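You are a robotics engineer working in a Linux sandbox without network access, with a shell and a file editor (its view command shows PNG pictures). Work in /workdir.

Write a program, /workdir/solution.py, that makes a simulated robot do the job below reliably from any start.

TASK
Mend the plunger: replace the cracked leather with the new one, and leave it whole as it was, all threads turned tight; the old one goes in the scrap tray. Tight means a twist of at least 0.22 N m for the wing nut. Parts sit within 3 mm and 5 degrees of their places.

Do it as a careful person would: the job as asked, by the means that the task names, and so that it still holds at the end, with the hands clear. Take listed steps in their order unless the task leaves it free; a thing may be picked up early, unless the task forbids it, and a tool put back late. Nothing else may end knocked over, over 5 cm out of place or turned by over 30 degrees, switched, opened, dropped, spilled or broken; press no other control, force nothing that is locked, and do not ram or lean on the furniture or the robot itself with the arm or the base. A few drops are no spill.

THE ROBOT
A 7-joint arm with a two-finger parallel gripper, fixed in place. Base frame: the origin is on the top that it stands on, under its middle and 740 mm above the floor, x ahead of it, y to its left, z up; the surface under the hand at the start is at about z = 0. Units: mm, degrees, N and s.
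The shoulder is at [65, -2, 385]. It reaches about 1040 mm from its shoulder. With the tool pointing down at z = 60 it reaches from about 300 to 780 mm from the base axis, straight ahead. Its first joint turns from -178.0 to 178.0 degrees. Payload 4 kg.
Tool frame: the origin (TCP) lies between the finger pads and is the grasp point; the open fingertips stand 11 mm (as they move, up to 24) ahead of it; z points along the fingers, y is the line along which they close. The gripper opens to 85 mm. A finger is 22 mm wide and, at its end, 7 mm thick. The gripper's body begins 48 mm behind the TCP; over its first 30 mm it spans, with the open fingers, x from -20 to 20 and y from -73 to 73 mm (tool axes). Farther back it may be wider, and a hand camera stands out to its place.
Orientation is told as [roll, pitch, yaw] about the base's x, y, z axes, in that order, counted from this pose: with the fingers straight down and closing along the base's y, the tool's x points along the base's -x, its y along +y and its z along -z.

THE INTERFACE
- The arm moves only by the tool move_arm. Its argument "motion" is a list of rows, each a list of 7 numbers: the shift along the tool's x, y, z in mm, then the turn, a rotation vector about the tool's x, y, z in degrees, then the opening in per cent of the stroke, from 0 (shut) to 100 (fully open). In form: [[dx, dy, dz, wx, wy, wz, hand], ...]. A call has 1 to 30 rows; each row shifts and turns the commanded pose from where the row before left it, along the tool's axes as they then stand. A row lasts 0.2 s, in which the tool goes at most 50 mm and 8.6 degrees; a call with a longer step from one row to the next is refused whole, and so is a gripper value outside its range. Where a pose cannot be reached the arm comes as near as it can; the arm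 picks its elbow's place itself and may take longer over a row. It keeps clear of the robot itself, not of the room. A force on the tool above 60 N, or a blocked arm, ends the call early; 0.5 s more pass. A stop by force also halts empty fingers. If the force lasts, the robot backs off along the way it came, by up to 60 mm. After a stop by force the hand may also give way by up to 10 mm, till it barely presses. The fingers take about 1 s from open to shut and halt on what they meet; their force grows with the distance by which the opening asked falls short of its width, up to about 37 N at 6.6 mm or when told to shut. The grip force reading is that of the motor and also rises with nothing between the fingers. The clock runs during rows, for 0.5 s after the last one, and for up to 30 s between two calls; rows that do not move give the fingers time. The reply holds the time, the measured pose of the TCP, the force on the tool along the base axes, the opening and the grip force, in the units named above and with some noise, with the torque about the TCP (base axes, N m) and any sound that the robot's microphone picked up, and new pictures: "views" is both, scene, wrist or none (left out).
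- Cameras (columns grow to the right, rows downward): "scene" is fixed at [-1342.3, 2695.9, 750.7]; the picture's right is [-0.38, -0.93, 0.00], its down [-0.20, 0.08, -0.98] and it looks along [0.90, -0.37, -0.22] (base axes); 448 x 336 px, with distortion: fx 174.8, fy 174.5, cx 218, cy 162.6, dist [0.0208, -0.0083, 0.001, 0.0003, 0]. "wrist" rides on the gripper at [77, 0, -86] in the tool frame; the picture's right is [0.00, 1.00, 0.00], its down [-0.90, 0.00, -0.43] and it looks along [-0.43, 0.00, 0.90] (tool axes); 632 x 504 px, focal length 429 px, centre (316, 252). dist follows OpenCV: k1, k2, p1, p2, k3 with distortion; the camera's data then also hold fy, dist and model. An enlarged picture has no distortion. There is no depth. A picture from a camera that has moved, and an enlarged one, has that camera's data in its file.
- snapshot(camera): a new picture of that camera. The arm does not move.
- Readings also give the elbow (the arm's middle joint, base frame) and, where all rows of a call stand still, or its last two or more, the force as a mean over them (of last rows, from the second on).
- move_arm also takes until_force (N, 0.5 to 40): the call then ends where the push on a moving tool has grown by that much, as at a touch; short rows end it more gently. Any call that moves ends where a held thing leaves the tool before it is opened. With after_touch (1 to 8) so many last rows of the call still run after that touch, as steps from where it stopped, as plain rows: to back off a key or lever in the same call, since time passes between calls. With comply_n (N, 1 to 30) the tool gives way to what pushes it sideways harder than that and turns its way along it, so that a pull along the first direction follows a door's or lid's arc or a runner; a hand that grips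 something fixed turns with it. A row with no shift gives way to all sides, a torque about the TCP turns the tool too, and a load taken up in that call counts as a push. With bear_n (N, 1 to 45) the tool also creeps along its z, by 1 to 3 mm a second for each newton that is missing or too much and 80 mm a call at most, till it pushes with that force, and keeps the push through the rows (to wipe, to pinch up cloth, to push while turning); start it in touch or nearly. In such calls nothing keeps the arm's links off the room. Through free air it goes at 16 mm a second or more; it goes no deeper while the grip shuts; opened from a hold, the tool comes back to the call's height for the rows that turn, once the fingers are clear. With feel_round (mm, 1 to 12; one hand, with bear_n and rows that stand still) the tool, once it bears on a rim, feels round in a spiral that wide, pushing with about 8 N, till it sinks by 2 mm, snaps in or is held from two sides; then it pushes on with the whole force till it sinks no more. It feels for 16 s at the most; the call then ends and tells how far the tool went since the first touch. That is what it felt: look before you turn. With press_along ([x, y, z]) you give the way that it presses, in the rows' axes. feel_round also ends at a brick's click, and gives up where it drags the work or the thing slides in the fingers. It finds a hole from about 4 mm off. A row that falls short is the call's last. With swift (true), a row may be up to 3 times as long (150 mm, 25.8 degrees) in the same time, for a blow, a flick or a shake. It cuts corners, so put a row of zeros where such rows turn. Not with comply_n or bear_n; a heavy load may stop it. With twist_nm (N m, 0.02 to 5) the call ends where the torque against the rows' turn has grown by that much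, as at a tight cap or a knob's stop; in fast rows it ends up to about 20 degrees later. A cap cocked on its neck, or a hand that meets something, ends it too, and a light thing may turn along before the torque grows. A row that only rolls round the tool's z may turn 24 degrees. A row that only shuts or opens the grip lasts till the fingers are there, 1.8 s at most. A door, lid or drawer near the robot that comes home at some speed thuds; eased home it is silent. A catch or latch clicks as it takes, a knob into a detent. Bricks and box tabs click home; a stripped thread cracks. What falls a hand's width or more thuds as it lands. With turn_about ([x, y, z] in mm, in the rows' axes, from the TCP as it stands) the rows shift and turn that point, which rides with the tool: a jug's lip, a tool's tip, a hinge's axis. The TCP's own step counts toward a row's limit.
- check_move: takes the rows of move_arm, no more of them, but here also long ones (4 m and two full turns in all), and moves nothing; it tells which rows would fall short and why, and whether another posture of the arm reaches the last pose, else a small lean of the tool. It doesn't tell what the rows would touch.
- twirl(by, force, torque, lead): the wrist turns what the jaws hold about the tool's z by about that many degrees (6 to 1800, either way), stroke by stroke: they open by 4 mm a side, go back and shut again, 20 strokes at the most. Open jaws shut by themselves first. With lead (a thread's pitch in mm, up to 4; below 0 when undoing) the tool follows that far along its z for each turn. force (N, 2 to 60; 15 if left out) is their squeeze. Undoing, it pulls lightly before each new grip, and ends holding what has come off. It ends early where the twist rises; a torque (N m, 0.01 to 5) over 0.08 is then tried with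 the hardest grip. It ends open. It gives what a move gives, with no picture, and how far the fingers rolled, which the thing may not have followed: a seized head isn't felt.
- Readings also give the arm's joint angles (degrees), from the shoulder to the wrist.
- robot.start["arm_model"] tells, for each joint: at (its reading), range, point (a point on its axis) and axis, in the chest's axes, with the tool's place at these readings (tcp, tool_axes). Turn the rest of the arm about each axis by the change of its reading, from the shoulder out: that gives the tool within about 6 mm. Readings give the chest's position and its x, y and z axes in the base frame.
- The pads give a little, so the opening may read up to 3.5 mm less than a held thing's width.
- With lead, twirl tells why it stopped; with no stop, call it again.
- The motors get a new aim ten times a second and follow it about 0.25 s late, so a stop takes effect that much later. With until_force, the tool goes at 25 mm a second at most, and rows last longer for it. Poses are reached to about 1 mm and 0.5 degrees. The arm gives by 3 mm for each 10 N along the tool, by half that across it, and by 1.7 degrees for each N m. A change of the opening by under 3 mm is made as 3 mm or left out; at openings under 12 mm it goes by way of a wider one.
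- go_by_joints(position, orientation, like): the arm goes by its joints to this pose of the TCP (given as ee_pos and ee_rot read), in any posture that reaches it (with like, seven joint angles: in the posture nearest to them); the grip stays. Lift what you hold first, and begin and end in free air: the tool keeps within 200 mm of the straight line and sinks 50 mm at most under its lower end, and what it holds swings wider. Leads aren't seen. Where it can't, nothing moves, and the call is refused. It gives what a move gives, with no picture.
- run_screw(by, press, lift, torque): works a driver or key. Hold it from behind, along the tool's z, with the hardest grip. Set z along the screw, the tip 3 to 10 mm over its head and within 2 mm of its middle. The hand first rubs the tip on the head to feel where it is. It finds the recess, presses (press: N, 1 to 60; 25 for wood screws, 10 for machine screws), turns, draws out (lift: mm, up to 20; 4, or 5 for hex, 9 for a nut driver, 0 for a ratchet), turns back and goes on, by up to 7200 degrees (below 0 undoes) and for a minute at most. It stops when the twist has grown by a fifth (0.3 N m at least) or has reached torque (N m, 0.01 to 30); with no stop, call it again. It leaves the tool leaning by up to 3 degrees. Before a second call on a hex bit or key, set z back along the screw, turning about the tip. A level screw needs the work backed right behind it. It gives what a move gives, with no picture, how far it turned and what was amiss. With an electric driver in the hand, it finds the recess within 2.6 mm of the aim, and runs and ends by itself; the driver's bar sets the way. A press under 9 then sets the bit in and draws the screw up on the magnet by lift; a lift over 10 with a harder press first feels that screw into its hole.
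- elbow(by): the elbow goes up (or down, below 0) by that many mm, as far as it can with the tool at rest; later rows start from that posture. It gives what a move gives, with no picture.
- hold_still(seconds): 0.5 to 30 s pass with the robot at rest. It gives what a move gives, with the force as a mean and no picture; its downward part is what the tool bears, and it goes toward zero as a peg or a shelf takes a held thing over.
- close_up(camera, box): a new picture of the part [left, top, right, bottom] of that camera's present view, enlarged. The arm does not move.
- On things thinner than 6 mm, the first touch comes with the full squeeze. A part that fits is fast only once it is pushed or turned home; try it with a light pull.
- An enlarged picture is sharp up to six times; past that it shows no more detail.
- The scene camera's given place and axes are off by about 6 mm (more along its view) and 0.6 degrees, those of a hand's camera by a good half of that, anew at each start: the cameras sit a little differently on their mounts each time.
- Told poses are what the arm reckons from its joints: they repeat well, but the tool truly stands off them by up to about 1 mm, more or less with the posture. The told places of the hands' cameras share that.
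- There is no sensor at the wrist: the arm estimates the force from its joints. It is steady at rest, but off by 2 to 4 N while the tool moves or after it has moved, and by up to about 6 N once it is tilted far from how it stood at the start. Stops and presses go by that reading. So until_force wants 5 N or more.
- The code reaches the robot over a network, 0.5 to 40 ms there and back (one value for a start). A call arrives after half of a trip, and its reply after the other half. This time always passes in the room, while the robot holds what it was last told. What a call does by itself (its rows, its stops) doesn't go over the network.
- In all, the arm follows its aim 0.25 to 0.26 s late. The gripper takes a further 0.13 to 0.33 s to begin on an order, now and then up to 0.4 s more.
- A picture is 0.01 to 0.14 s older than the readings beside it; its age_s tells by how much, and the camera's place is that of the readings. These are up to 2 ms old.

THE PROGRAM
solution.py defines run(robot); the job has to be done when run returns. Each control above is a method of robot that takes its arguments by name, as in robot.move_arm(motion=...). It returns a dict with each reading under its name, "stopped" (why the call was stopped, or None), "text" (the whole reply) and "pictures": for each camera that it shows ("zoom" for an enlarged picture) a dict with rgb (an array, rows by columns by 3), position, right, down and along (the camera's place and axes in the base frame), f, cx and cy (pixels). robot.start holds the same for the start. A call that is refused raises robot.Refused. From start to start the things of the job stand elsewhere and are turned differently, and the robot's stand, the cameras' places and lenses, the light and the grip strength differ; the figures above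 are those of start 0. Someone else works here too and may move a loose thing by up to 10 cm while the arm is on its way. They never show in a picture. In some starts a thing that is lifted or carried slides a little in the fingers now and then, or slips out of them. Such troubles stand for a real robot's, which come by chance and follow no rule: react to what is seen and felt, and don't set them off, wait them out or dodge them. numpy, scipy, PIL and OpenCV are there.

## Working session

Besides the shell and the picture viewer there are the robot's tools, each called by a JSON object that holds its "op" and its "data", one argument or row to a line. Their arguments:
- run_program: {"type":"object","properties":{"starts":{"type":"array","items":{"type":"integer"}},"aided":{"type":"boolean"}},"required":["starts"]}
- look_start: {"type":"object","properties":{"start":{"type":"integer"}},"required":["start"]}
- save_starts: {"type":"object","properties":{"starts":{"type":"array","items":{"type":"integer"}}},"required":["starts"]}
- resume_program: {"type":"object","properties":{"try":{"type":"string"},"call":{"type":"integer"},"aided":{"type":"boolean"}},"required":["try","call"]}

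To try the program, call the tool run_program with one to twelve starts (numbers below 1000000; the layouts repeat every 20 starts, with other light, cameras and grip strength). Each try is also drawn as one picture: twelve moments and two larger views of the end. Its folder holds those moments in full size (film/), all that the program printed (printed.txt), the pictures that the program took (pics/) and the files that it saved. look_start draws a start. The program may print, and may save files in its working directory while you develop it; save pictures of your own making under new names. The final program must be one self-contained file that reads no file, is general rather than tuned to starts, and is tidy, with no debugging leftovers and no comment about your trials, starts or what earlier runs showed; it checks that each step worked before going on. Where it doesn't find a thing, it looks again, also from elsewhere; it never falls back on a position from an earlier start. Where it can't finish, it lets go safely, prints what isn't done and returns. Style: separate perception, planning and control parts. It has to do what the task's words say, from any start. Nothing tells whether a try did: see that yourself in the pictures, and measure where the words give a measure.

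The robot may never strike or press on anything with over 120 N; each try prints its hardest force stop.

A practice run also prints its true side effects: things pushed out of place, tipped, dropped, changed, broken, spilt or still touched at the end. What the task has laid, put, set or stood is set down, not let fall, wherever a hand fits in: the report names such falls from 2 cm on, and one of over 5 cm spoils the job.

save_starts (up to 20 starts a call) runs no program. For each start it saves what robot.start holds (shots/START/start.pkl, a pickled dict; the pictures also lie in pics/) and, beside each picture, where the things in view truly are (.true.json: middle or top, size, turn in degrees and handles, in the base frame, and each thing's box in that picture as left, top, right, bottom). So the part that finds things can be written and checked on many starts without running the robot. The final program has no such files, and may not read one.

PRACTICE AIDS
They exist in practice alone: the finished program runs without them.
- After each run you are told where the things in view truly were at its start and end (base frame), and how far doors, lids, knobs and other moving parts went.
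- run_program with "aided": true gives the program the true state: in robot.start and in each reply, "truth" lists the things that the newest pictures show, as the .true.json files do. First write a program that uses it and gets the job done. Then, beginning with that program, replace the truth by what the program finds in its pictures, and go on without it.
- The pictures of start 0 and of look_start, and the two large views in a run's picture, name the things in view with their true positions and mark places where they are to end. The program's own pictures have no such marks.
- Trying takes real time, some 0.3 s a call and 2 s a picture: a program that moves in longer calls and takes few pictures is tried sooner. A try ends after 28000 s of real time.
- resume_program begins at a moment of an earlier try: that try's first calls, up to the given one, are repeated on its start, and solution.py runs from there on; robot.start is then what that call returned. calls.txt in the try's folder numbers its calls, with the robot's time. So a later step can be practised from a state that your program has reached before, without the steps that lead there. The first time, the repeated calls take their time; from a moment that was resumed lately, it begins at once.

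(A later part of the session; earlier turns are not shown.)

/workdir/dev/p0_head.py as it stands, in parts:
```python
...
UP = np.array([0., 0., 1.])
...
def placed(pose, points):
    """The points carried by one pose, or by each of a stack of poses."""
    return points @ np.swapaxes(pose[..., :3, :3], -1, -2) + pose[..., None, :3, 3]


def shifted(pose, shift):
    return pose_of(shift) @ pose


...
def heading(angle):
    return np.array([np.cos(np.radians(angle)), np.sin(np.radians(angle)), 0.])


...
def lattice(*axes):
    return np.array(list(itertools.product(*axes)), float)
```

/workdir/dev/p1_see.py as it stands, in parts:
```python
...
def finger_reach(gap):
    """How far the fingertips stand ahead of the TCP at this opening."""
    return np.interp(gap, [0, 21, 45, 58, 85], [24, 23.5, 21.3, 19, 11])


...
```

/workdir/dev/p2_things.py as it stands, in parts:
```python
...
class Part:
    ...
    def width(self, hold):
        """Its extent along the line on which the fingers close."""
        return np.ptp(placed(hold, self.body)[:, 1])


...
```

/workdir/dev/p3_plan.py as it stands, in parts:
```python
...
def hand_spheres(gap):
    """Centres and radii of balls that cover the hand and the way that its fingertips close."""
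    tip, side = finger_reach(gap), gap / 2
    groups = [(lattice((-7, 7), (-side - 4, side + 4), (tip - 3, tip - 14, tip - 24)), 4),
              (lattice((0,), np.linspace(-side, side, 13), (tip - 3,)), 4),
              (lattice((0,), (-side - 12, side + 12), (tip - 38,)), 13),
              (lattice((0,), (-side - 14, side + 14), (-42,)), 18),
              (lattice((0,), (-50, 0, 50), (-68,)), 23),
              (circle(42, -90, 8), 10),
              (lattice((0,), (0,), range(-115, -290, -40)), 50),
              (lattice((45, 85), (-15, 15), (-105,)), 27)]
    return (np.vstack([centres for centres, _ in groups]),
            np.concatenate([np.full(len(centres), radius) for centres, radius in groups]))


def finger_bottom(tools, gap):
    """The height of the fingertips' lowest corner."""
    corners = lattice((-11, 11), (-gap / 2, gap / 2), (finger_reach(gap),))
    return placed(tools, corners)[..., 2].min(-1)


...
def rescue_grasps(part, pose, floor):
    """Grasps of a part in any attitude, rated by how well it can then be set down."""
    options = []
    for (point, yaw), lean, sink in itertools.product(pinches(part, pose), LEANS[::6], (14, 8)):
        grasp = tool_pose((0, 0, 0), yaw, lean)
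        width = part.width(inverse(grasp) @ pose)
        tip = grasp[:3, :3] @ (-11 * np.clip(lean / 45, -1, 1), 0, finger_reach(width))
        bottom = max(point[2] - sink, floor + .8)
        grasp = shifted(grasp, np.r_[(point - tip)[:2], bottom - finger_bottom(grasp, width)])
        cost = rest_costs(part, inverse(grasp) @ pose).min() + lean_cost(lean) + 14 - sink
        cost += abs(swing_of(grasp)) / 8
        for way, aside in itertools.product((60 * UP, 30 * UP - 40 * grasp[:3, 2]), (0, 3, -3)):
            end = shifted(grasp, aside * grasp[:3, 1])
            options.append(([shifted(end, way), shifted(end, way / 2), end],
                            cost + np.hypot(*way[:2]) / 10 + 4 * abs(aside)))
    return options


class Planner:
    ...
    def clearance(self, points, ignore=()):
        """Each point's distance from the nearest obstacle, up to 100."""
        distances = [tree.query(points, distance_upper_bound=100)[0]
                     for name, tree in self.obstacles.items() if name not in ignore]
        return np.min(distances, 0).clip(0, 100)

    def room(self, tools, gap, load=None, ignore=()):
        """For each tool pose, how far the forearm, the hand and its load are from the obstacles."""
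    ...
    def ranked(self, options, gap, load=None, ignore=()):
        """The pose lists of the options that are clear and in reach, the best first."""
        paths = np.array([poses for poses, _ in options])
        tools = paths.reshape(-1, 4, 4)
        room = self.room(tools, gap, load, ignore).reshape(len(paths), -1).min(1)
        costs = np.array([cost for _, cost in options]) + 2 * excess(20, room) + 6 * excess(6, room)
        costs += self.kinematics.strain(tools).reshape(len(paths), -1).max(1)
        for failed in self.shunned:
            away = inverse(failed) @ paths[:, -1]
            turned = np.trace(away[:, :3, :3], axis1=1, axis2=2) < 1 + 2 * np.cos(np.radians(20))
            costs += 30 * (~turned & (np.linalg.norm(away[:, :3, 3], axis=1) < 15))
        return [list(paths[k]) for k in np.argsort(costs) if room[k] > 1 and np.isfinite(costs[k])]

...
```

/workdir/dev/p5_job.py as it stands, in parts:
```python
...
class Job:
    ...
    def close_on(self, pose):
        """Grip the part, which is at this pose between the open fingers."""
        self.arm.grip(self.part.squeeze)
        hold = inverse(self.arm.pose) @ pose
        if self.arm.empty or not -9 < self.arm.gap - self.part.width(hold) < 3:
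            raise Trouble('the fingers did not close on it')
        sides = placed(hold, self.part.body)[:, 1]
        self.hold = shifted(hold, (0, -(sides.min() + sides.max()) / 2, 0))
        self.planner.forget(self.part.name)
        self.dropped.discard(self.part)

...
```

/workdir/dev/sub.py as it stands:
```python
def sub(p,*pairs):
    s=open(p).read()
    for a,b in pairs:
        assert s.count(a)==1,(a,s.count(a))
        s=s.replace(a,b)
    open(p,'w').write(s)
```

```bash
cd /workdir; cat dev/p2_things.py; cat dev/p9_dev.py; cat dev/x5.py; cat dev/y3.py dev/y6.py dev/sub.py
```

```text
# ---------------------------------------------------------------- what things look like

STUD_TIP = 157.
LEAFLET_FOOT = lattice((-210, 210), (-96.5, 96.5), (0,))
LEAFLET_FACE = np.array([(-210, -96.5, 0), (210, -96.5, 0), (210, 54.5, 265), (-210, 54.5, 265)])
TRAY_HALF, TRAY_HEIGHT, TRAY_FLOOR = (65., 50.), 25., 4.
PLATE_HALF, PLATE_TOP = (70., 45.), 10.
SCREWS = lattice((-58.1, 58.1), (-33.1, 33.1), (10.7,))
WINGS = np.array([(13, 0, 8), (13, 0, 16), (17, 0, 22), (20.5, 0, 12), (21.5, 0, 20.5)])
WINGS = np.vstack([WINGS, WINGS * (-1, 1, 1)])

TRAY = Shape(
    [('steel', np.vstack([(45, 0, TRAY_FLOOR), rectangle(45, 30, TRAY_FLOOR, 25)])),
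     ('cool', rectangle(59, 44, TRAY_HEIGHT, 15)), ('warm', rectangle(69, 54, TRAY_HEIGHT, 15))],
    period=360, grain=8)
PLUNGER = Shape(
    [('green', circle(17, 143, 10)[[2, 1, 3, 6, 7, 8]]), ('brass', circle(8, STUD_TIP, 8)),
     ('brown', rectangle(65, 40, PLATE_TOP, 25)), ('bench', rectangle(80, 55, 5, 30))],
    period=360)
SCREW = Shape([('bright', circle(2, 0, 8)), ('brown', circle(6.5, 0, 12))],
              [rim(3.6, 0, 1)], grain=2)
HEAD = Shape(
    [('brass', circle(8, STUD_TIP, 16)), ('bright', circle(2, STUD_TIP, 8))],
    [rim(10.5, STUD_TIP, 1), rim(5.35, STUD_TIP, 1), rim(22.5, 143, 1)], grain=2)


def find_leaflet(views):
    """Pose of the standing leaflet whose outline covers the most paper and the least bench."""
    gains = [(view.mask('paper') * 1. - 2 * view.mask('bench'))[::4, ::4] for view in views]
    paper = np.vstack([view.unproject(np.argwhere(view.mask('paper'))[::20, ::-1], 120)
                       for view in views])
    if len(paper) < 200:
        return None

    def loss(place):
        pose, total = level_poses(place[None, :2], place[2] / 3)[0], 0.
        for view, gain in zip(views, gains):
            outline = np.zeros(gain.shape, np.uint8)
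            for piece in (LEAFLET_FOOT, LEAFLET_FACE):
                corners = (4 * view.project(placed(pose, piece))).clip(-3e4, 3e4).astype(np.int32)
                cv2.fillConvexPoly(outline, cv2.convexHull(corners), 1, shift=4)
            total -= gain[outline > 0].sum()
        return total

    fits = []
    for yaw in range(0, 360, 30):
        start = np.r_[np.median(paper[:, :2], 0), 3 * yaw]
        options = dict(initial_simplex=start + 50 * np.eye(4, 3), xatol=2, fatol=20)
        fits.append(minimize(loss, start, method='Nelder-Mead', options=options))
    x, y, yaw = min(fits, key=lambda fit: fit.fun).x
    return pose_of((x, y, 0), (0, 0, yaw / 3))


class Part:
    """A loose part, in a frame under its middle with z along its bore.

    seat: the height of its underside on the stud. grip: the TCP's place in its frame for
    work on the stud, as (toward the wrist, up), and leans: the tool's leans that suit it.
    squeeze: the opening to ask for when holding it; a soft part goes oval under that.
    rights_itself: the tilt from which it falls back onto its underside. reversible: either
    end may be up."""

    def __init__(self, name, colours, inside, rims, wall, seat, grip, leans=(0,), squeeze=0.,
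                 rights_itself=25, reversible=False, bends=(), period=0):
        self.name, self.colours, self.seat = name, colours, seat
        self.grip, self.leans, self.squeeze, self.soft = grip, leans, squeeze, squeeze > 0
        self.rights_itself, self.reversible = rights_itself, reversible
        self.radius, self.waist = wall[0], (wall[1] + wall[2]) / 2
        self.shape = Shape([(colours, inside)], rims, [wall], bends, period, grain=3)
        self.body = np.vstack([self.shape.rims[::3, 0], circle(self.radius, self.waist, 16)])
        self.span = np.hypot(self.body[:, 0], self.body[:, 1]).max()
        self.opening = 2 * self.span + 12
        self.middle = self.body[:, 2].max() / 2 * UP

    def lowest(self, pose):
        return placed(pose, self.body)[..., 2].min(-1)

    def centre(self, pose):
        return placed(pose, self.middle[None])[0]

    def width(self, hold):
        """Its extent along the line on which the fingers close."""
        return np.ptp(placed(hold, self.body)[:, 1])


def tube(radius, bore, height):
    return [rim(radius, height, 1, 1), rim(bore, height, 1), rim(radius, 0, -1, 1)]


def wing_edges():
    outline = np.array([(10.5, 0, 3.7), (22.2, 0, 9.7), (23.6, 0, 22), (16.1, 0, 24), (10, 0, 15)])
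    for end, side in itertools.product((1, -1), (1, -1)):
        for a, b in zip(outline[:-1] * (end, 1, 1), outline[1:] * (end, 1, 1)):
            tangent = (b - a) / np.linalg.norm(b - a)
            normals = (0, side, 0), np.cross((0, end, 0), tangent)
            yield np.array([(point + (0, 2.5 * side, 0), tangent, *normals)
                            for point in np.linspace(a, b, 7)[1:-1]])


def cup_leather(name, colours, reversible):
    inside = np.vstack([circle(14, 4, 8), circle(27, 18, 16), circle(26, 4, 12)])
    rims = [rim(29.2, 19.1, 1, 1), rim(26.05, 19.1, 1), rim(5.6, 4.1, 1, count=32),
            rim(25, 0, -1, count=36), rim(5.6, 0, -1, count=32)]
    return Part(name, colours, inside, rims, (29.1, 4, 19), seat=75, grip=(3, 24.5),
                leans=(38, 46, 54), squeeze=49, rights_itself=74, reversible=reversible,
                bends=[rim(28.8, 4.4, -1, 1, count=36)])


NUT = Part('wing nut', 'brass', np.vstack([circle(8.5, 13, 8), circle(8.5, 1.5, 8), WINGS]),
           [*tube(10.5, 5.35, 14), rim(5.35, 0, -1), *wing_edges()], (10.5, 0, 14),
           seat=143, grip=(0, 26), period=180)
CAGE = Part('valve cage', 'green red', np.vstack([circle(20.5, 34, 16), circle(20.5, 2, 16)]),
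            tube(22.6, 5.5, 36), (22.6, 0, 36), seat=107, grip=(0, 31))
RING = Part('brass ring', 'brass', np.vstack([circle(20.5, 26, 16), circle(20.5, 2, 16)]),
            [*tube(22.6, 5.55, 28), rim(5.55, 0, -1)], (22.6, 0, 28),
            seat=79, grip=(0, 38.5), reversible=True)
OLD_LEATHER = cup_leather('cracked leather', 'black', reversible=True)
NEW_LEATHER = cup_leather('new leather', 'tan', reversible=False)
LEATHER_ON_BENCH = Shape([*NEW_LEATHER.shape.probes, ('bench steel', circle(38, 10, 16))])


def overturned(part, pose):
    """The pose with the part's two ends changed round."""
    return pose @ pose_of(2 * part.middle, (180, 0, 0))


def cage_as_seen(views, pose):
    """The cage's pose, overturned if need be: its top is closed and green, while the red
    valve shows at its open bottom and low in its windows."""
    evidence = 0.
    for view, (end, z) in itertools.product(views, ((1, 36), (-1, 0))):
        face, inner = (placed(pose, circle(12, z - end * depth)) for depth in (0, 11))
        facing = excess(end * pose[:3, 2] @ unit(view.eye - face.mean(0)), .25)
        green, red, valve = (view.lookup(view.mask(colour), points).mean() for colour, points
                             in (('green', face), ('red', face), ('red', inner)))
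        evidence += end * (facing * (green - 2 * red) - .3 * valve)
    return overturned(CAGE, pose) if evidence < -.02 else pose


def calibrate(views, plunger):
    """The camera's offset on its mount and the plunger's pose, from views round the plunger."""
    screws, heads = [], []
    for view in views:
        head, score = align([view], HEAD, plunger, 16)
        head, fit = fit_edges([view], HEAD, head, (3, 3, 4, 0, 0, 0), reach=1.5)
        if score < .7 or fit < .4:
            continue
        tip = placed(head, STUD_TIP * UP[None])
        heads.append((view, placed(inverse(view.camera), tip)[0]))
        for screw in SCREWS:
            place, score = align([view], SCREW, plunger @ pose_of(screw), 14)
            place, fit = fit_edges([view], SCREW, place, (2, 2, 0, 0, 0, 0), reach=1.5)
            if score > .8 and fit > .4:
                screws.append((view, screw, view.project(place[:3, 3])))
    if len(heads) < 3 or len(screws) < 4:
        return None

    def model(x):
        return twist_pose(x[:6]), shifted(plunger @ pose_of(rpy=(0, 0, x[8])), (*x[6:8], 0))

    def errors(x):
        mount, stand = model(x)
        terms = [.4 * x[:6] / (3, 3, 3, .3, .3, .3)]
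        for view, screw, pixel in screws:
            expected = view.project(placed(stand, screw[None])[0], view.told @ mount)
            terms.append(.5 * (expected - pixel))
        for view, seen in heads:
            tip = placed(inverse(view.told @ mount) @ stand, STUD_TIP * UP[None])[0]
            terms.append(view.focal * (tip[:2] / tip[2] - seen[:2] / seen[2]))
            terms.append([100 * (tip[2] / seen[2] - 1)])
        return np.concatenate(terms)

    fit = least_squares(errors, np.zeros(9), loss='soft_l1', f_scale=.5)
    return model(fit.x) if np.median(abs(fit.fun)) < .8 else None


def settle_part(view, part, pose, reach):
    """Pose of a part that has moved along the bench by up to reach, and how well it fits."""
    turn = 12 if part.shape.period or tilt_of(pose) > 10 else 0
    pose, score = align([view], part.shape, pose, reach, turn)
    if score < .7:
        return pose, 0.
    starts = (shifted(pose, shift) for shift in lattice((-2, 0, 2), (-2, 0, 2), (0,)))
    pose, fit = best_of(fit_edges([view], part.shape, start, (3, 3, 0, 0, 0, turn / 2), reach=1.5)
                        for start in starts)
    return cage_as_seen([view], pose) if part is CAGE else pose, fit


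def spots_of(view, part):
    """Where the view shows patches of the part's colour and of about its size."""
    mask = cv2.morphologyEx(view.mask(part.colours).astype(np.uint8), cv2.MORPH_CLOSE,
                            np.ones((5, 5)))
    _, _, stats, pixels = cv2.connectedComponentsWithStats(mask)
    spots = view.unproject(pixels[1:], 15)
    depths = (spots - view.eye) @ view.camera[:3, 2]
    sizes = stats[1:, cv2.CC_STAT_AREA] * (depths / view.focal) ** 2 / (np.pi * part.radius ** 2)
    return spots[(sizes > .25) & (sizes < 3.5)]


def likely_centres(views, part, spot):
    """The middle of the space near the spot that has the part's colour in all views, and a
    point over it, since a part's shadow can pass for the part."""
    steps = np.arange(-56, 57, 3.5)
    voxels = spot + lattice(steps, steps, steps + 8)
    votes = sum(view.lookup(view.mask(part.colours), voxels) * 1.
                - view.lookup(view.free & ~view.mask(part.colours), voxels) * 3 for view in views)
    if np.max(votes) < 2:
        return []
    voxels = voxels[votes >= 2]
    for _ in range(4):
        distances = np.linalg.norm(voxels - spot, axis=1)
        spot = voxels[distances < distances.min() + 1.3 * part.span].mean(0)
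    return [spot, spot + 11 * UP]


def best_attitude(views, part, centre):
    """Pose of the part with its middle near the centre, and how well its edges fit."""
    spins = range(0, part.shape.period, 20) or (0,)
    angles = [(spin, tilt, around) for tilt in range(0, 181, 15) for spin in spins
              for around in np.linspace(0, 360, int(24 * np.sin(np.radians(tilt))) + 1, False)]
    turns = np.tile(np.eye(4), (len(angles), 1, 1))
    turns[:, :3, :3] = Rotation.from_euler('zyz', angles, degrees=True).as_matrix()
    shifts = lattice((0, -3, 3), (0, -3, 3), (0, -3, 3, -6, 6))
    trials = np.array([shifted(turns @ pose_of(-part.middle), centre + shift) for shift in shifts])
    scores = np.array([likeness(views, part.shape, poses) for poses in trials])
    scores -= .002 * np.linalg.norm(shifts, axis=1)[:, None] + (part.lowest(trials) < -4)
    starts = [trials[scores[:, k].argmax(), k] for k in np.argsort(-scores.max(0))[:30]]

    def fitted(start):
        return fit_edges(views, part.shape, start, (3, 3, 3, 8, 8, 8), reach=2.5)

    pose, fit = best_of(map(fitted, starts))
    for _ in range(2):
        pose, fit = best_of(fitted(shifted(pose, shift)) for shift in shifts if abs(shift[2]) < 4)
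    pose, fit = best_of([(pose, fit), fitted(overturned(part, pose))])
    return cage_as_seen(views, pose) if part is CAGE else pose, fit


def fallen_part(views, part, centres):
    """Pose of a part that lies in any attitude near one of the centres, and how well it fits."""
    pose, fit = best_of(best_attitude(views, part, centre) for centre in centres)
    if pose is None:
        return None, 0.
    pose, fit = best_of([(pose, fit), best_attitude(views, part, part.centre(pose))])
    return pose, fit * (likeness(views, part.shape, pose[None])[0] > .7)


def part_on_stud(view, part, plunger, heights):
    """Pose of a part that sits on the stud at about one of these heights, and its fit."""
    yaws = np.arange(0, part.shape.period or 1, 3)
    turned = level_poses(np.zeros((len(yaws), 2)), yaws)
    findings = []
    for z in heights:
        scores = likeness([view], part.shape, raised(plunger, z) @ turned)
        best = np.radians(2 * yaws[scores > scores.max() - .04])
        yaw = np.degrees(np.angle(np.exp(1j * best).sum())) / 2
        start = raised(plunger, z) @ pose_of(rpy=(0, 0, yaw))
        findings.append(fit_edges([view], part.shape, start, (.3, .3, 3, 0, 0, 5), reach=1.5))
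    pose, fit = best_of(findings)
    return pose, fit * (likeness([view], part.shape, pose[None])[0] > .6)


def part_in_hand(view, part, hold, gap):
    """The held part's pose in the tool's frame, starting from the last known, and its fit."""
    across = hold[1, :3]
    oval = np.eye(4)
    if part.soft:
        oval[:3, :3] += (min((gap + 1.7) / 58.4, 1) - 1) * np.outer(across, across)

    def fitted(start):
        pose, fit = fit_edges([view], part.shape, view.tool @ start @ oval,
                              (2, .7, 2, 1, 3, 0), view.tool[:3, :3], reach=1.5)
        return inverse(view.tool) @ pose @ inverse(oval), fit

    found = fitted(hold)
    if found[1] > .7:
        return found
    steps = np.arange(-12, 13, 2.)
    slides = lattice(steps, (0,), steps, (0,), range(-30, 31, 6), (0,))
    pads = pose_of((0, 0, 10))
    starts = np.array([pads @ twist_pose(slide) @ inverse(pads) @ hold for slide in slides])
    scores = likeness([view], part.shape, view.tool @ starts @ oval)
    scores -= .002 * np.linalg.norm(slides / (1, 1, 1, 3, 3, 3), axis=1)
    return best_of([found] + [fitted(start) for start in starts[np.argsort(-scores)[:80]]])




# ---- dev logging
import time as _time, traceback as _tb, pickle as _pk
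np.set_printoptions(precision=2, suppress=True, linewidth=220)
_LOG = open('log.txt', 'w', buffering=1)
_S = dict(depth=0, job=None, truth={}, shots=[])
def _log(*a):
    j = _S['job']
    print('%6.1f' % (j.arm.reading['t'] if j else 0), '  ' * _S['depth'] + ' '.join(map(str, a)), file=_LOG)
def _fmt(x):
    if isinstance(x, np.ndarray) and x.shape == (4, 4):
        return 'P(%s tilt %.1f yaw %.0f)' % (x[:3, 3], tilt_of(x), bearing(x[:3, 0]))
    if isinstance(x, (float, np.floating)): return '%.2f' % x
    if isinstance(x, Part): return x.name
    if isinstance(x, tuple) and len(x) < 4: return '(' + ', '.join(map(_fmt, x)) + ')'
    if isinstance(x, (list, View, Shape)): return '.'
    return str(x).replace('\n', '')[:90]
def _truth(part):
    t = _S['truth'].get(part.name)
    return '' if t is None else 'TRUE %s z0 %s yaw %s tilt %s' % (t['centre'][:2], t['foot_top_z'][0], t['yaw'], t['tilt'])
def _state():
    r = _S['job'].arm.reading
    return '%s %s F%s Mz %s gap %s/%.0f J%s' % (r['ee_pos'], r['ee_rot'], r['ft_force'], r['moment'][2], r['finger_gap'], r['gripper_force'], [round(x) for x in r['joint angles']])
def _wrap_method(cls, name, state=False):
    f = getattr(cls, name, None)
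    if f is None: return
    def g(self, *a, **k):
        if not state: _log('>', name, *map(_fmt, a), _S['job'].part.name if name in ('add', 'remove') else '')
        _S['depth'] += 1
        try: r = f(self, *a, **k)
        except Exception as e:
            _log('!!', name, repr(e)); raise
        finally: _S['depth'] -= 1
        if state: _log(name, *map(_fmt, a), k or '', '->', _fmt(r), _state())
        return r
    setattr(cls, name, g)
def _wrap_function(name):
    f = globals().get(name)
    if f is None: return
    def g(*a, **k):
        t = _time.process_time(); r = f(*a, **k); extra = ''
        if name == 'part_in_hand':
            extra = 'slide %s world %s' % (twist_of(r[0] @ inverse(a[2]))[[4]].round(1).tolist() + (r[0][:3, 3] - a[2][:3, 3]).round(1).tolist(), _fmt(a[0].tool @ r[0]))
        if name == 'calibrate' and r: extra = twist_of(r[0])
        part = [x for x in a if isinstance(x, Part)]
        _log('=', name, '#%d' % len(_S['shots']), *map(_fmt, part), _fmt(r), extra, *map(_truth, part), '%.1fs' % (_time.process_time() - t))
        return r
    globals()[name] = g
for _n in ('survey', 'measure_plunger', 'reach', 'find_tray', 'find_on_stud', 'find', 'let_go', 'free_hand', 'pick_up', 'set_down', 'take_off_stud', 'slide_on', 'work_down', 'unscrew', 'screw_down', 'tighten', 'remove', 'add', 'remember', 'withdraw'): _wrap_method(Job, _n)
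for _n in ('travel',): _wrap_method(Job, _n, True)
for _n in ('approach', 'feel_round', 'roll', 'grip', 'jump'): _wrap_method(Arm, _n, True)
for _n in ('calibrate', 'settle_part', 'part_on_stud', 'part_in_hand', 'find_leaflet', 'fallen_part', 'spots_of'): _wrap_function(_n)
_init = Job.__init__
def _i(self, robot):
    _init(self, robot); _S['job'] = self
    _go, _check = robot.go_by_joints, robot.check_move
    def go(**k):
        try: return _go(**k)
        except robot.Refused as e: _log('REFUSED', str(e)[:300]); raise
    def check(**k):
        r = _check(**k)
        if 'fall short' in r['text']: _log('SHORT', r['text'].replace('\n', ' ')[:260])
        return r
    try: robot.go_by_joints, robot.check_move = go, check
    except Exception as e: _log('cannot wrap', e)
Job.__init__ = _i
def _picture(self):
    r = self.robot.snapshot(camera='wrist'); t = r.get('truth') or []
    _S['truth'] = {x['name']: x for x in t}; j = _S['job']
    _S['shots'].append(dict(t=self.reading['t'], tool=self.pose, gap=self.gap, truth=_S['truth'], held=j.part and j.part.name, hold=j.hold, position=r['pictures']['wrist']['position']))
    return r['pictures']['wrist']
Arm.picture = _picture
_arun = Arm.run
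def _r(self, rows, **o):
    try: return _arun(self, rows, **o)
    finally:
        ex = [x for x in self.reading['text'].split('\n') if x.split(':')[0] not in ('t','ee_pos','ee_rot','ft_force','moment','finger_gap','gripper_force','elbow','chest position','chest axes','pictures','truth','joint angles','mean force') and not x.startswith('joints allow')]
        if ex: _log('~', ' | '.join(ex)[:230])
Arm.run = _r
_run = run
def run(robot):
    try: _run(robot); print('END', _S['job'].arm.reading['t'])
    except Exception as e:
        open('tb.txt','w').write(_tb.format_exc()); print('EXC', repr(e)[:200])
    j = _S['job']
    _pk.dump(dict(shots=_S['shots'], bench=j.bench, mount=j.mount, plunger=j.plunger), open('shots.pkl', 'wb'))


# fault injection (practice only)
_follow = Arm.follow
_I = dict(todo=None)
def _f(self, poses, step=35.):
    j = _S['job']
    if _I['todo'] is None:
        r = self.robot.start
        _I['rng'] = rng = np.random.default_rng(int(abs(r['ee_pos'][0] * 10 + r['pictures']['wrist']['rgb'].sum())))
        names = [p.name for p in (NUT, CAGE, RING, OLD_LEATHER, NEW_LEATHER)]
        _I['todo'] = {n: rng.integers(0, 3 if 'leather' in n else 6) for n in rng.choice(names, 3, replace=False, p=(.27, .12, .17, .2, .24))}
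    rng, todo = _I['rng'], _I['todo']
    if j.hold is not None and j.part.name in todo and poses and self.off(poses[-1])[0] > 30:
        todo[j.part.name] -= 1
        if todo[j.part.name] < 0:
            del todo[j.part.name]
            rows = self.rows(poses, 12, 8)
            k = rng.integers(len(rows) // 3, len(rows)) + 1
            self.run(rows[:k])
            low = j.part.lowest(self.pose @ j.hold)
            if (low > 165 or low > 50 and j.off_axis(self.pose) > 120) and rng.random() < .7:
                t = rng.normal(size=3) * (1, 1, 0); t = unit(t) * rng.uniform(10, 30)
                self.run(self.rows([self.pose @ twist_pose(np.r_[0, 0, 0, t])], 30, 8))
            keep = self.opening
            self.grip(70)
            if low < 45: self.run(self.rows([raised(self.pose, 40)], 30, 8))
            self.grip(keep)
            print('DROP', j.part.name, (self.pose @ j.hold)[:3, 3].round(), '%.0f' % j.off_axis(self.pose @ j.hold))
            _log('DROP', j.part.name)
            raise Trouble('it slipped out of the fingers')
    return _follow(self, poses, step)
Arm.follow = _f
import sys,time;sys.path.insert(0,'dev')
from r import *
st=pickle.load(open(sorted(glob.glob('/workdir/shots/*/start.pkl'))[0],'rb'))
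P=Planner(Kinematics(st));T=pose_of((439,608,0),(0,0,45));P.note_tray(T)
for x in (0,10,20,26,32):
    row=[]
    for y in (0,6,10,14,17):
        pose=T@pose_of((-x,y,4));t=time.process_time()
        r=P.ranked(rescue_grasps(OLD_LEATHER,pose,4),OLD_LEATHER.opening)
        row.append('%4d room %.1f'%(len(r),P.room(np.array(r[0]),OLD_LEATHER.opening).min()) if r else '   none      ')
    print(x,row,'%.1fs'%(time.process_time()-t))
import sys,time;sys.path.insert(0,'dev')
from r import *
R=Run('031_start67')
st=pickle.load(open('/workdir/shots/7/start.pkl','rb'))
P=Planner(Kinematics(st))
l=[x for x in open(R.d+'/log.txt') if 'find_leaflet' in x][0];print(l[:120])
m=__import__('re').search(r'P\(\[(.*?)\].*yaw (\S+)\)',l);P.note_leaflet(pose_of(np.array(m[1].split(),float),(0,0,float(m[2]))))
vs=[R.view(k) for k in (40,41,42)];pose,f=fallen_part(vs,OLD_LEATHER,likely_centres(vs,OLD_LEATHER,np.r_[476,313,15.]));print(pose[:3,3],tilt_of(pose),f)
for top in (167,75):
    P.note_plunger(R.plunger,top);r=P.ranked(rescue_grasps(OLD_LEATHER,pose,0),OLD_LEATHER.opening)
    print(top,len(r),[(tool_angles(x[-1]).round(),x[-1][:3,3].round(),P.room(np.array(x),70.4).min().round(1)) for x in r[:3]])
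def sub(p,*pairs):
    s=open(p).read()
    for a,b in pairs:
        assert s.count(a)==1,(a,s.count(a))
        s=s.replace(a,b)
    open(p,'w').write(s)
```

```bash
cd /workdir; python3 - <<'E'
import sys;sys.path.insert(0,'dev')
from sub import sub
sub('dev/p3_plan.py',
('''    """Centres and radii of balls that cover the hand and the way that its fingertips close."""
''','''    """Centres and radii of balls that cover the hand."""
'''),
('''              (lattice((0,), np.linspace(-side, side, 13), (tip - 3,)), 4),
''',''),
('''def finger_bottom(tools, gap):''','''def closing_sweep(gap):
    """Points that the fingertips pass as they close from this opening."""
    x, y = lattice((-7, 7), np.linspace(-gap / 2, gap / 2, 15)).T
    return np.c_[x, y, finger_reach(2 * abs(y)) - 3]


def finger_bottom(tools, gap):'''),
('''        for way, aside in itertools.product((60 * UP, 30 * UP - 40 * grasp[:3, 2]), (0, 3, -3)):
            end = shifted(grasp, aside * grasp[:3, 1])
            options.append(([shifted(end, way), shifted(end, way / 2), end],
                            cost + np.hypot(*way[:2]) / 10 + 4 * abs(aside)))
''','''        for ahead, aside in ((0, 0), (0, 3), (0, -3), (6, 0), (-6, 0)):
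            end = shifted(grasp, ahead * heading(yaw) + aside * grasp[:3, 1])
            options += [([shifted(end, way), shifted(end, way / 2), end],
                         cost + np.hypot(*way[:2]) / 10 + 4 * np.hypot(ahead, aside))
                        for way in (60 * UP, 30 * UP - 40 * grasp[:3, 2])]
'''),
('''        room = self.room(tools, gap, load, ignore).reshape(len(paths), -1).min(1)
''','''        room = self.room(tools, gap, load, ignore).reshape(len(paths), -1).min(1)
        between = self.clearance(placed(paths[:, -1], closing_sweep(gap)), (*ignore, 'stand'))
        room[between.min(1) < 4] = 0
'''))
sub('dev/p5_job.py',("-9 < self.arm.gap - self.part.width(hold) < 3:","-9 < self.arm.gap - self.part.width(hold) < 2:"))
E
dev/build.sh; python3 dev/y3.py; python3 dev/y6.py; cat dev/r.py; grep -n "fallen_part\|Trouble\|DROP\|remember\|grip " runs/032_start88/log.txt | tail -40 | cut -c1-230
```

```text
1893 solution.py
0 ['2147 room 17.0', '1432 room 14.2', '1079 room 14.2', ' 849 room 14.2', ' 679 room 14.3'] 0.9s
10 ['2238 room 10.4', '1525 room 10.7', '1170 room 8.6', ' 916 room 8.6', ' 751 room 8.6'] 0.8s
20 ['1369 room 5.6', ' 672 room 6.6', ' 368 room 3.7', ' 227 room 3.6', ' 168 room 4.0'] 0.8s
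26 [' 788 room 5.7', ' 218 room 2.3', '  54 room 4.0', '   4 room 1.2', '   none      '] 0.8s
32 [' 491 room 4.1', '  68 room 2.4', '   none      ', '   none      ', '   none      '] 0.8s
  18.3   = find_leaflet #5 P([664.44 167.94   0.  ] tilt 0.0 yaw 174)  0.3s

[476.92 309.9   26.53] 165.46183029194233 0.66557974
167 6 [(array([   0.,   14., -135.]), array([478., 310.,  28.]), np.float64(1.1)), (array([   0.,   14., -135.]), array([478., 310.,  28.]), np.float64(1.1)), (array([   0.,   14., -135.]), array([472., 308.,  28.]), np.float64(1.4))]
75 22 [(array([   0.,    2., -105.]), array([480., 312.,  27.]), np.float64(2.8)), (array([   0.,    2., -105.]), array([480., 312.,  27.]), np.float64(2.8)), (array([   0.,    2., -105.]), array([480., 312.,  21.]), np.float64(1.7))]
import sys,glob,pickle,json;sys.path.insert(0,'/workdir/dev')
from data import *
exec(''.join(open(f).read() for f in sorted(glob.glob('/workdir/dev/p[0-5]_*.py'))))
np.set_printoptions(precision=2,suppress=True,linewidth=200)
PARTS={p.name:p for p in (NUT,CAGE,RING,OLD_LEATHER,NEW_LEATHER)}
class Run:
    def __init__(s,d):
        s.d=d=glob.glob('/workdir/runs/'+d)[0];s.__dict__.update(pickle.load(open(d+'/shots.pkl','rb')))
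        s.files=[f for f in sorted(glob.glob(d+'/pics/*wrist.png')+glob.glob(d+'/pics/*zoom.png'),key=lambda f:int(f.split('/')[-1].split('_')[0])) if not f.endswith('/000_wrist.png')]
    def shot(s,n): return s.shots[n-1]
    def view(s,n):
        h=s.shots[n-1];p=load(s.files[n-1]);assert np.allclose(p['position'],h['position'],atol=.2),(p['position'],h['position'])
        return View(p,h['tool'],h['gap'],s.bench,s.mount)
def draw(v,sh,pose,out=600,size=None,label=''):
    pts,_=sh.edges(pose,v.camera[:3,3]);X=placed(pose,pts);uv=v.project(X);c=(uv.min(0)+uv.max(0))/2;size=size or int(max(np.ptp(uv,axis=0))*1.25)+10;k=out/size
    im=cv2.warpAffine(np.ascontiguousarray(v._rgb[:,:,::-1]),np.array([[k,0,out/2-k*c[0]],[0,k,out/2-k*c[1]]]),(out,out),flags=cv2.INTER_CUBIC)
    im=(255*(im/255.)**.7).astype(np.uint8)
    for q,s in zip((uv-c)*k+out/2,v.lookup(v.free,X)): cv2.circle(im,tuple((q*16).round().astype(int)),20,(0,0,255) if s else (255,0,0),-1,cv2.LINE_AA,4)
    cv2.putText(im,str(label),(4,16),0,.55,(0,255,255),1)
    return im
def tile(ims,cols,out='/workdir/dev/m.png'):
    ims=list(ims)
    while len(ims)%cols: ims.append(np.zeros_like(ims[0]))
    cv2.imwrite(out,np.vstack([np.hstack(ims[i:i+cols]) for i in range(0,len(ims),cols)]))
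658: 979.1   grip 59.00  -> None [829.5, 92.8, 26.1] [-0.1, 14.3, 167.2] F[0.1, 0.4, -3.8] Mz -0.07 gap 58.8/0 J[13, 81, 18, 33, -15, 54, -18]
660: 982.3   grip 85.00  -> None [829.6, 93.7, 81.9] [-0.1, 14.3, 167.2] F[-0.9, -0.4, -1.9] Mz 0.16 gap 84.8/0 J[13, 76, 18, 34, -14, 58, -18]
670: 997.2   = fallen_part #151 wing nut (P([805.14 105.6    1.49] tilt 1.7 yaw 106), 0.64)  TRUE [804.0, 105.0] z0 0.0 yaw -73.0 tilt 0 4.2s
671: 997.2   > remember wing nut P([805.14 105.6    1.49] tilt 1.7 yaw 106) 
674:1003.0     grip 59.00  -> None [780.1, 137.7, 132.2] [-0.1, -10.0, -52.6] F[0.1, -0.3, -0.9] Mz 0.01 gap 58.8/0 J[19, 74, 19, 29, -9, 74, 116]
684:1019.0     grip 0.00  -> None [803.3, 105.5, 28.1] [0.1, 14.1, -163.4] F[-1.0, -0.7, -0.7] Mz 0.09 gap 47.6/32 J[13, 76, 17, 46, -25, 47, 22]
692:1028.1       grip 59.00  -> None [709.4, -18.2, 28.0] [-0.1, 13.9, 148.3] F[0.0, -1.0, -3.6] Mz 0.19 gap 59.2/0 J[17, 67, 29, 75, -34, 33, -11]
694:1030.0       > remember wing nut P([711.22 -18.45  -0.  ] tilt 0.0 yaw 58) 
697:1031.0     grip 59.00  -> None [708.1, -18.2, 89.2] [-0.1, 13.9, 148.3] F[-0.1, -0.4, -1.4] Mz 0.06 gap 59.2/0 J[18, 61, 31, 76, -32, 38, -12]
703:1039.1     grip 0.00  -> None [710.6, -18.9, 26.7] [0.3, 0.1, -122.6] F[-0.1, -0.5, -1.7] Mz -0.04 gap 20.9/33 J[1, 71, 7, 56, -8, 53, 64]
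713:1050.4       grip 59.00  -> None [622.4, 84.7, 178.4] [0.0, 0.6, -142.2] F[0.6, -0.3, -1.8] Mz 0.01 gap 58.8/0 J[15, 48, 12, 78, -11, 55, 37]
715:1051.5       > remember wing nut P([622.69  84.83 151.97] tilt 0.0 yaw 37) 
717:1052.5   grip 59.00  -> None [622.9, 84.4, 202.8] [0.0, 0.6, -142.2] F[1.4, -1.1, -3.9] Mz 0.08 gap 58.8/0 J[15, 46, 12, 77, -10, 58, 37]
723:1059.8   grip 0.00  -> None [622.7, 84.8, 178.6] [-0.3, 0.1, -143.6] F[0.2, 0.3, -0.9] Mz 0.17 gap 20.9/34 J[6, 48, -3, 77, 3, 55, 26]
725:1063.9   grip 59.00  -> None [622.2, 83.6, 178.1] [0.1, -0.2, 97.0] F[0.3, 0.6, 0.0] Mz 0.25 gap 58.8/0 J[35, 57, 54, 79, -47, 68, -59]
728:1071.0   grip 0.00  -> None [622.5, 84.6, 178.3] [-0.4, -0.5, -81.8] F[-2.1, -0.3, -2.5] Mz 0.23 gap 20.9/32 J[-15, 59, -51, 76, 46, 68, 59]
730:1076.1   grip 59.00  -> None [622.1, 84.5, 177.0] [0.1, 0.1, 98.4] F[2.5, 0.8, -1.2] Mz 0.11 gap 58.8/0 J[30, 53, 42, 78, -37, 63, -64]
733:1082.3   grip 0.00  -> None [622.5, 84.5, 177.1] [-0.2, -0.1, -81.6] F[-0.7, 0.2, -2.4] Mz 0.21 gap 20.9/33 J[-18, 62, -57, 76, 52, 70, 56]
735:1087.9   grip 59.00  -> None [621.9, 84.4, 175.7] [0.0, 0.0, 97.3] F[1.6, -0.7, -1.9] Mz 0.26 gap 58.8/0 J[32, 54, 46, 79, -41, 64, -63]
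738:1094.0   grip 0.00  -> None [622.3, 84.2, 176.4] [-0.3, 0.0, -81.9] F[0.9, -0.8, -1.2] Mz 0.04 gap 20.9/33 J[-16, 60, -53, 76, 48, 68, 58]
740:1099.7   grip 59.00  -> None [622.0, 84.6, 175.2] [-0.3, -0.1, 96.8] F[-0.1, -0.3, -1.1] Mz 0.07 gap 58.8/0 J[34, 56, 50, 79, -44, 65, -61]
743:1105.1   grip 0.00  -> None [622.3, 85.0, 175.6] [-0.1, 0.2, -83.2] F[-1.4, 0.0, -2.0] Mz 0.11 gap 20.9/33 J[-16, 59, -51, 76, 47, 67, 57]
745:1109.7   grip 59.00  -> None [623.3, 84.5, 174.3] [0.1, -0.2, 97.6] F[-1.2, -0.2, -2.3] Mz 0.06 gap 58.8/0 J[35, 57, 53, 78, -47, 68, -59]
748:1116.5   grip 0.00  -> None [622.1, 84.3, 174.9] [0.1, -0.4, -81.1] F[-1.4, 0.2, -1.0] Mz 0.0 gap 20.9/33 J[-15, 58, -49, 76, 46, 66, 60]
750:1121.7   grip 59.00  -> None [622.1, 84.6, 174.1] [0.0, 0.2, 97.8] F[0.8, -0.4, -1.7] Mz 0.04 gap 58.8/0 J[34, 56, 51, 79, -44, 66, -60]
753:1126.4   grip 0.00  -> None [622.3, 84.3, 173.6] [0.0, -0.2, -82.0] F[-0.9, -1.2, -0.1] Mz 0.05 gap 20.9/33 J[-16, 59, -50, 76, 46, 66, 58]
755:1131.0   grip 59.00  -> None [622.6, 84.3, 173.0] [0.0, 0.2, 97.7] F[-1.0, -0.1, -1.2] Mz 0.04 gap 58.8/0 J[34, 56, 51, 79, -45, 66, -60]
758:1136.4   grip 0.00  -> None [622.2, 84.6, 172.3] [-0.1, -0.2, -81.9] F[-2.7, -1.1, -1.5] Mz 0.06 gap 20.9/33 J[-15, 59, -50, 76, 46, 66, 58]
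760:1141.0   grip 59.00  -> None [622.9, 85.1, 171.3] [0.1, 0.2, 97.8] F[0.8, -0.5, -1.9] Mz -0.02 gap 58.8/0 J[33, 56, 49, 79, -44, 65, -61]
763:1147.3   grip 0.00  -> None [622.2, 84.4, 172.3] [-0.1, -0.3, -81.9] F[-3.7, -0.1, -1.9] Mz 0.06 gap 20.9/33 J[-16, 60, -53, 76, 49, 68, 57]
765:1151.9   grip 59.00  -> None [622.8, 84.2, 170.9] [-0.1, 0.0, 97.8] F[0.3, -0.3, -0.5] Mz 0.16 gap 58.8/0 J[34, 57, 51, 79, -46, 66, -59]
768:1160.4   grip 0.00  -> None [622.4, 84.0, 171.4] [0.0, -0.2, -82.0] F[1.5, -1.1, -1.5] Mz 0.03 gap 20.9/32 J[-15, 58, -49, 76, 46, 65, 59]
770:1165.7   grip 59.00  -> None [622.7, 83.9, 170.4] [-0.4, 0.0, 97.6] F[-0.2, -0.6, -1.3] Mz 0.03 gap 58.8/0 J[28, 52, 39, 79, -35, 60, -66]
773:1173.0   grip 0.00  -> None [622.2, 84.0, 170.9] [0.1, 0.1, -81.6] F[-1.4, -1.3, 1.1] Mz -0.02 gap 20.9/33 J[-17, 61, -56, 76, 51, 68, 56]
775:1181.0   grip 59.00  -> None [622.6, 83.9, 171.1] [0.0, -0.2, 97.7] F[-0.4, 1.2, -2.8] Mz 0.23 gap 58.8/0 J[0, 49, -14, 77, 13, 55, -100]
778:1188.4   grip 0.00  -> None [622.3, 84.5, 170.2] [-0.1, 0.0, -81.5] F[-2.5, -0.9, -0.6] Mz 0.08 gap 20.9/33 J[-21, 70, -73, 76, 67, 80, 49]
780:1195.0   grip 59.00  -> None [623.7, 84.0, 170.2] [-0.2, 0.2, 97.7] F[0.0, -2.2, -0.5] Mz 0.01 gap 58.8/0 J[-12, 56, -42, 76, 40, 62, -118]
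783:1202.4   grip 0.00  -> None [622.1, 84.9, 169.4] [-0.3, -0.1, -81.4] F[0.1, 0.1, -1.5] Mz -0.11 gap 20.9/32 J[-21, 72, -75, 76, 68, 81, 49]
797:1215.8     grip 59.00  -> None [622.5, 84.6, 168.8] [0.5, 0.3, 155.3] F[0.5, 0.9, -1.3] Mz 0.12 gap 59.2/0 J[-17, 62, -56, 76, 52, 69, -68]
799:1217.1     > remember wing nut P([622.94  84.79 143.23] tilt 0.0 yaw 13) 
```

```bash
cd /workdir; grep -n "brass ring\|Trouble\|DROP\|grip 0\|find_tray" runs/032_start88/log.txt | cut -c1-210 | sed -n 1,60p; cat runs/032_start88/printed.txt | tail -20
```

```text
10:  47.2   > remember brass ring P([622.89  84.66  79.  ] tilt 0.0 yaw 45) 
21:  58.2     grip 0.00  -> None [622.4, 84.8, 168.8] [-0.2, -0.2, -135.5] F[0.9, -0.2, 1.1] Mz -0.06 gap 20.9/32 J[3, 49, -10, 77, 10, 55, 29]
27:  70.3     grip 0.00  -> None [622.3, 85.3, 169.1] [0.1, 0.1, -116.9] F[-1.4, 1.3, -0.1] Mz -0.01 gap 20.9/33 J[-14, 58, -46, 77, 43, 64, 25]
32:  80.2     grip 0.00  -> None [622.1, 84.0, 169.0] [0.1, 0.0, 96.0] F[-0.6, -1.4, -0.3] Mz -0.03 gap 20.9/33 J[34, 56, 50, 79, -45, 65, -61]
37:  92.3     grip 0.00  -> None [622.0, 85.1, 169.6] [0.2, 0.0, 97.3] F[-1.9, 0.5, -0.3] Mz 0.0 gap 20.9/32 J[35, 58, 53, 79, -47, 67, -59]
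42: 104.3     grip 0.00  -> None [622.1, 84.9, 170.4] [0.2, 0.2, 97.3] F[-0.6, -0.8, 0.4] Mz 0.04 gap 20.9/33 J[34, 56, 50, 79, -44, 65, -61]
47: 116.5     grip 0.00  -> None [622.1, 84.4, 171.4] [0.4, 0.0, 97.4] F[-1.0, -1.7, -0.3] Mz 0.08 gap 20.9/32 J[32, 56, 48, 78, -42, 65, -62]
52: 127.8     grip 0.00  -> None [622.4, 84.1, 171.8] [0.2, 0.0, 97.6] F[-1.1, -0.8, 0.5] Mz -0.01 gap 20.9/33 J[34, 56, 51, 79, -45, 66, -60]
57: 139.4     grip 0.00  -> None [622.0, 85.1, 172.5] [0.4, -0.1, 97.7] F[-1.3, -1.1, 1.4] Mz 0.04 gap 20.9/33 J[33, 56, 48, 78, -43, 66, -61]
62: 149.4     grip 0.00  -> None [622.3, 84.5, 173.5] [0.1, 0.2, 97.8] F[-0.7, -0.2, 0.0] Mz 0.12 gap 20.9/33 J[35, 58, 54, 79, -47, 68, -58]
67: 158.7     grip 0.00  -> None [622.3, 84.3, 174.3] [0.1, 0.2, 97.7] F[-1.7, -0.7, -0.9] Mz 0.05 gap 20.9/33 J[41, 66, 73, 79, -63, 79, -50]
72: 168.3     grip 0.00  -> None [622.1, 84.4, 175.0] [0.5, -0.2, 97.8] F[-3.5, -1.8, 0.3] Mz 0.17 gap 20.9/33 J[40, 64, 70, 78, -60, 78, -52]
77: 177.8     grip 0.00  -> None [622.1, 84.5, 175.8] [0.1, -0.3, 97.3] F[-1.9, 0.1, 0.9] Mz 0.14 gap 20.9/32 J[39, 63, 66, 79, -58, 75, -53]
82: 188.7     grip 0.00  -> None [621.9, 84.7, 176.2] [-0.1, 0.1, 98.0] F[0.1, -0.4, -1.2] Mz 0.02 gap 20.9/33 J[38, 61, 63, 79, -55, 72, -54]
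87: 199.3     grip 0.00  -> None [621.9, 84.9, 177.3] [-0.2, -0.1, 97.5] F[-1.6, 0.0, -0.5] Mz 0.06 gap 20.9/33 J[40, 63, 68, 79, -58, 75, -52]
108: 229.9     grip 0.00  -> None [622.6, 84.8, 138.1] [0.0, 0.2, -172.1] F[0.4, -0.5, 0.4] Mz -0.03 gap 44.8/32 J[9, 51, 0, 79, 0, 50, 0]
120: 241.7 > remove brass ring
126: 252.4     grip 0.00  -> None [622.9, 84.1, 117.3] [-0.1, 0.1, -171.9] F[1.0, -0.9, -0.4] Mz 0.1 gap 44.4/32 J[8, 53, 0, 79, 0, 48, 0]
128: 261.1     grip 0.00  -> None [622.1, 85.9, 234.7] [-0.1, 0.1, -171.9] F[0.7, -1.3, -1.6] Mz 0.04 gap 0.0/19 J[8, 44, 0, 74, 0, 62, -1]
129: 261.1     DROP brass ring
130: 261.1     !! take_off_stud Trouble('it slipped out of the fingers')
131: 261.1   !! remove Trouble('it slipped out of the fingers')
134: 265.2 > find brass ring 
136: 266.7   > find_on_stud brass ring 
139: 267.7     = part_on_stud #32 brass ring (P([623.44  84.77  78.47] tilt 0.0 yaw 45), 0.90)  TRUE [623.0, 85.0] z0 79.0 yaw 48.0 tilt 0 0.1s
140: 267.7     > remember brass ring P([623.44  84.77  78.47] tilt 0.0 yaw 45) 
141: 267.7 > remove brass ring
147: 279.5     grip 0.00  -> None [623.2, 84.9, 116.9] [-0.2, -0.4, -142.0] F[0.7, -0.2, -0.7] Mz -0.05 gap 44.4/32 J[5, 54, -7, 78, 8, 49, 24]
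148: 282.2     = part_in_hand #33 brass ring (P([ 0.46  0.18 37.65] tilt 179.4 yaw -7), 0.90) slide [0.2, 0.1, 0.1, -0.8] world P([622.99  84.88 179.75] tilt 0.2 yaw 45) TRUE [623.0, 85.0] z0 180.0 yaw 48.0 til
152: 286.1     = part_in_hand #34 brass ring (P([ 0.26  0.06 37.56] tilt 179.6 yaw -7), 0.96) slide [-0.1, -0.1, -0.0, -0.9] world P([659.38 279.33  65.54] tilt 0.7 yaw 29) TRUE [659.0, 279.0] z0 65.0 yaw 33.0 
157: 292.6       = settle_part #35 brass ring (P([659.87 280.01   0.  ] tilt 0.0 yaw 30), 0.92)  TRUE [659.0, 280.0] z0 0.0 yaw 34.0 tilt 0 0.0s
158: 292.6       > remember brass ring P([659.87 280.01   0.  ] tilt 0.0 yaw 30) 
167: 311.9   > find_tray 
179: 324.5   > find_tray 
199: 359.7       DROP new leather
200: 359.7       !! work_down Trouble('it slipped out of the fingers')
201: 359.7     !! slide_on Trouble('it slipped out of the fingers')
202: 359.7   !! add Trouble('it slipped out of the fingers')
287: 504.2 > add brass ring
292: 511.0     = settle_part #67 brass ring (P([659.99 279.75   0.  ] tilt 0.0 yaw 30), 0.94)  TRUE [659.0, 280.0] z0 0.0 yaw 34.0 tilt 0 0.0s
294: 515.5     = settle_part #68 brass ring (P([659.87 279.67   0.  ] tilt 0.0 yaw 30), 1.00)  TRUE [659.0, 280.0] z0 0.0 yaw 34.0 tilt 0 0.0s
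295: 517.0     grip 0.00  -> None [660.1, 279.5, 39.0] [0.0, 0.3, -157.0] F[0.6, -0.3, 0.7] Mz 0.15 gap 44.0/33 J[14, 75, -30, 52, 33, 60, -18]
296: 518.9     = part_in_hand #69 brass ring (P([ 0.05 -0.13 38.83] tilt 179.7 yaw -7), 1.00) slide [0.1, 0.4, -0.2, -0.2] world P([660.32 278.79  64.17] tilt 0.2 yaw 30) TRUE [660.0, 279.0] z0 64.0 yaw 35.0 ti
300: 524.0     = part_in_hand #70 brass ring (P([-0.17  0.48 39.28] tilt 179.8 yaw -7), 0.87) slide [0.1, 0.2, 0.5, 0.3] world P([623.32  83.53 178.52] tilt 0.3 yaw 45) TRUE [623.0, 84.0] z0 178.0 yaw 53.0 tilt
303: 532.7       grip 0.00  -> None [624.0, 86.4, 235.6] [0.1, 0.1, -142.0] F[1.1, -0.4, -0.1] Mz 0.04 gap 0.0/24 J[0, 45, -16, 73, 13, 64, 20]
304: 532.7       DROP brass ring
305: 532.7       !! work_down Trouble('it slipped out of the fingers')
306: 532.7     !! slide_on Trouble('it slipped out of the fingers')
307: 532.7   !! add Trouble('it slipped out of the fingers')
310: 537.0 > find brass ring 
312: 538.5   > find_on_stud brass ring 
315: 539.5     = part_on_stud #71 brass ring (P([622.82  84.8  122.71] tilt 0.0 yaw 45), 0.00)   0.1s
318: 542.1     = part_on_stud #72 brass ring (P([622.84  84.5   82.08] tilt 0.0 yaw 45), 0.00)  TRUE [762.0, 203.0] z0 -9.0 yaw 124.0 tilt 90 0.1s
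319: 542.1     = fallen_part #72 brass ring (P([631.2   84.1  142.48] tilt 88.7 yaw 89), 0.00)  TRUE [762.0, 203.0] z0 -9.0 yaw 124.0 tilt 90 2.6s
322: 546.4   = spots_of #73 brass ring [[763.17 206.34  15.  ]]  TRUE [762.0, 203.0] z0 -9.0 yaw 124.0 tilt 90 0.0s
329: 558.4   = fallen_part #76 brass ring (P([774.59 211.15  21.91] tilt 90.5 yaw 29), 0.75)  TRUE [762.0, 203.0] z0 -9.0 yaw 124.0 tilt 90 2.1s
330: 558.4   > remember brass ring P([774.59 211.15  21.91] tilt 90.5 yaw 29) 
331: 558.4 > add brass ring
336: 565.7     = settle_part #77 brass ring (P([751.41 195.25  26.33] tilt 89.5 yaw 29), 0.69)  TRUE [762.0, 203.0] z0 -9.0 yaw 124.0 tilt 90 0.0s
338: 571.0     = settle_part #78 brass ring (P([751.9  194.73  26.33] tilt 89.5 yaw 29), 0.58)  TRUE [762.0, 203.0] z0 -9.0 yaw 124.0 tilt 90 0.0s
DROP brass ring off [ -1.   1. 161.]
Trouble with the brass ring: it slipped out of the fingers.
DROP new leather on [  2.  -1. 161.]
Trouble with the new leather: it slipped out of the fingers.
DROP brass ring on [  2.   2. 162.]
Trouble with the brass ring: it slipped out of the fingers.
Trouble with the brass ring: the fingers did not close on it.
Trouble with the brass ring: there is no clear way to it.
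Trouble with the brass ring: something is in the way at a free spot.
Trouble with the brass ring: something is in the way at a free spot.
DROP valve cage on [ -1.  -0. 161.]
Trouble with the valve cage: it slipped out of the fingers.
DROP wing nut on [  3.  -1. 162.]
Trouble with the wing nut: it slipped out of the fingers.
Trouble with the wing nut: the fingers did not close on it.
The plunger is mended.
END 1218.5
```

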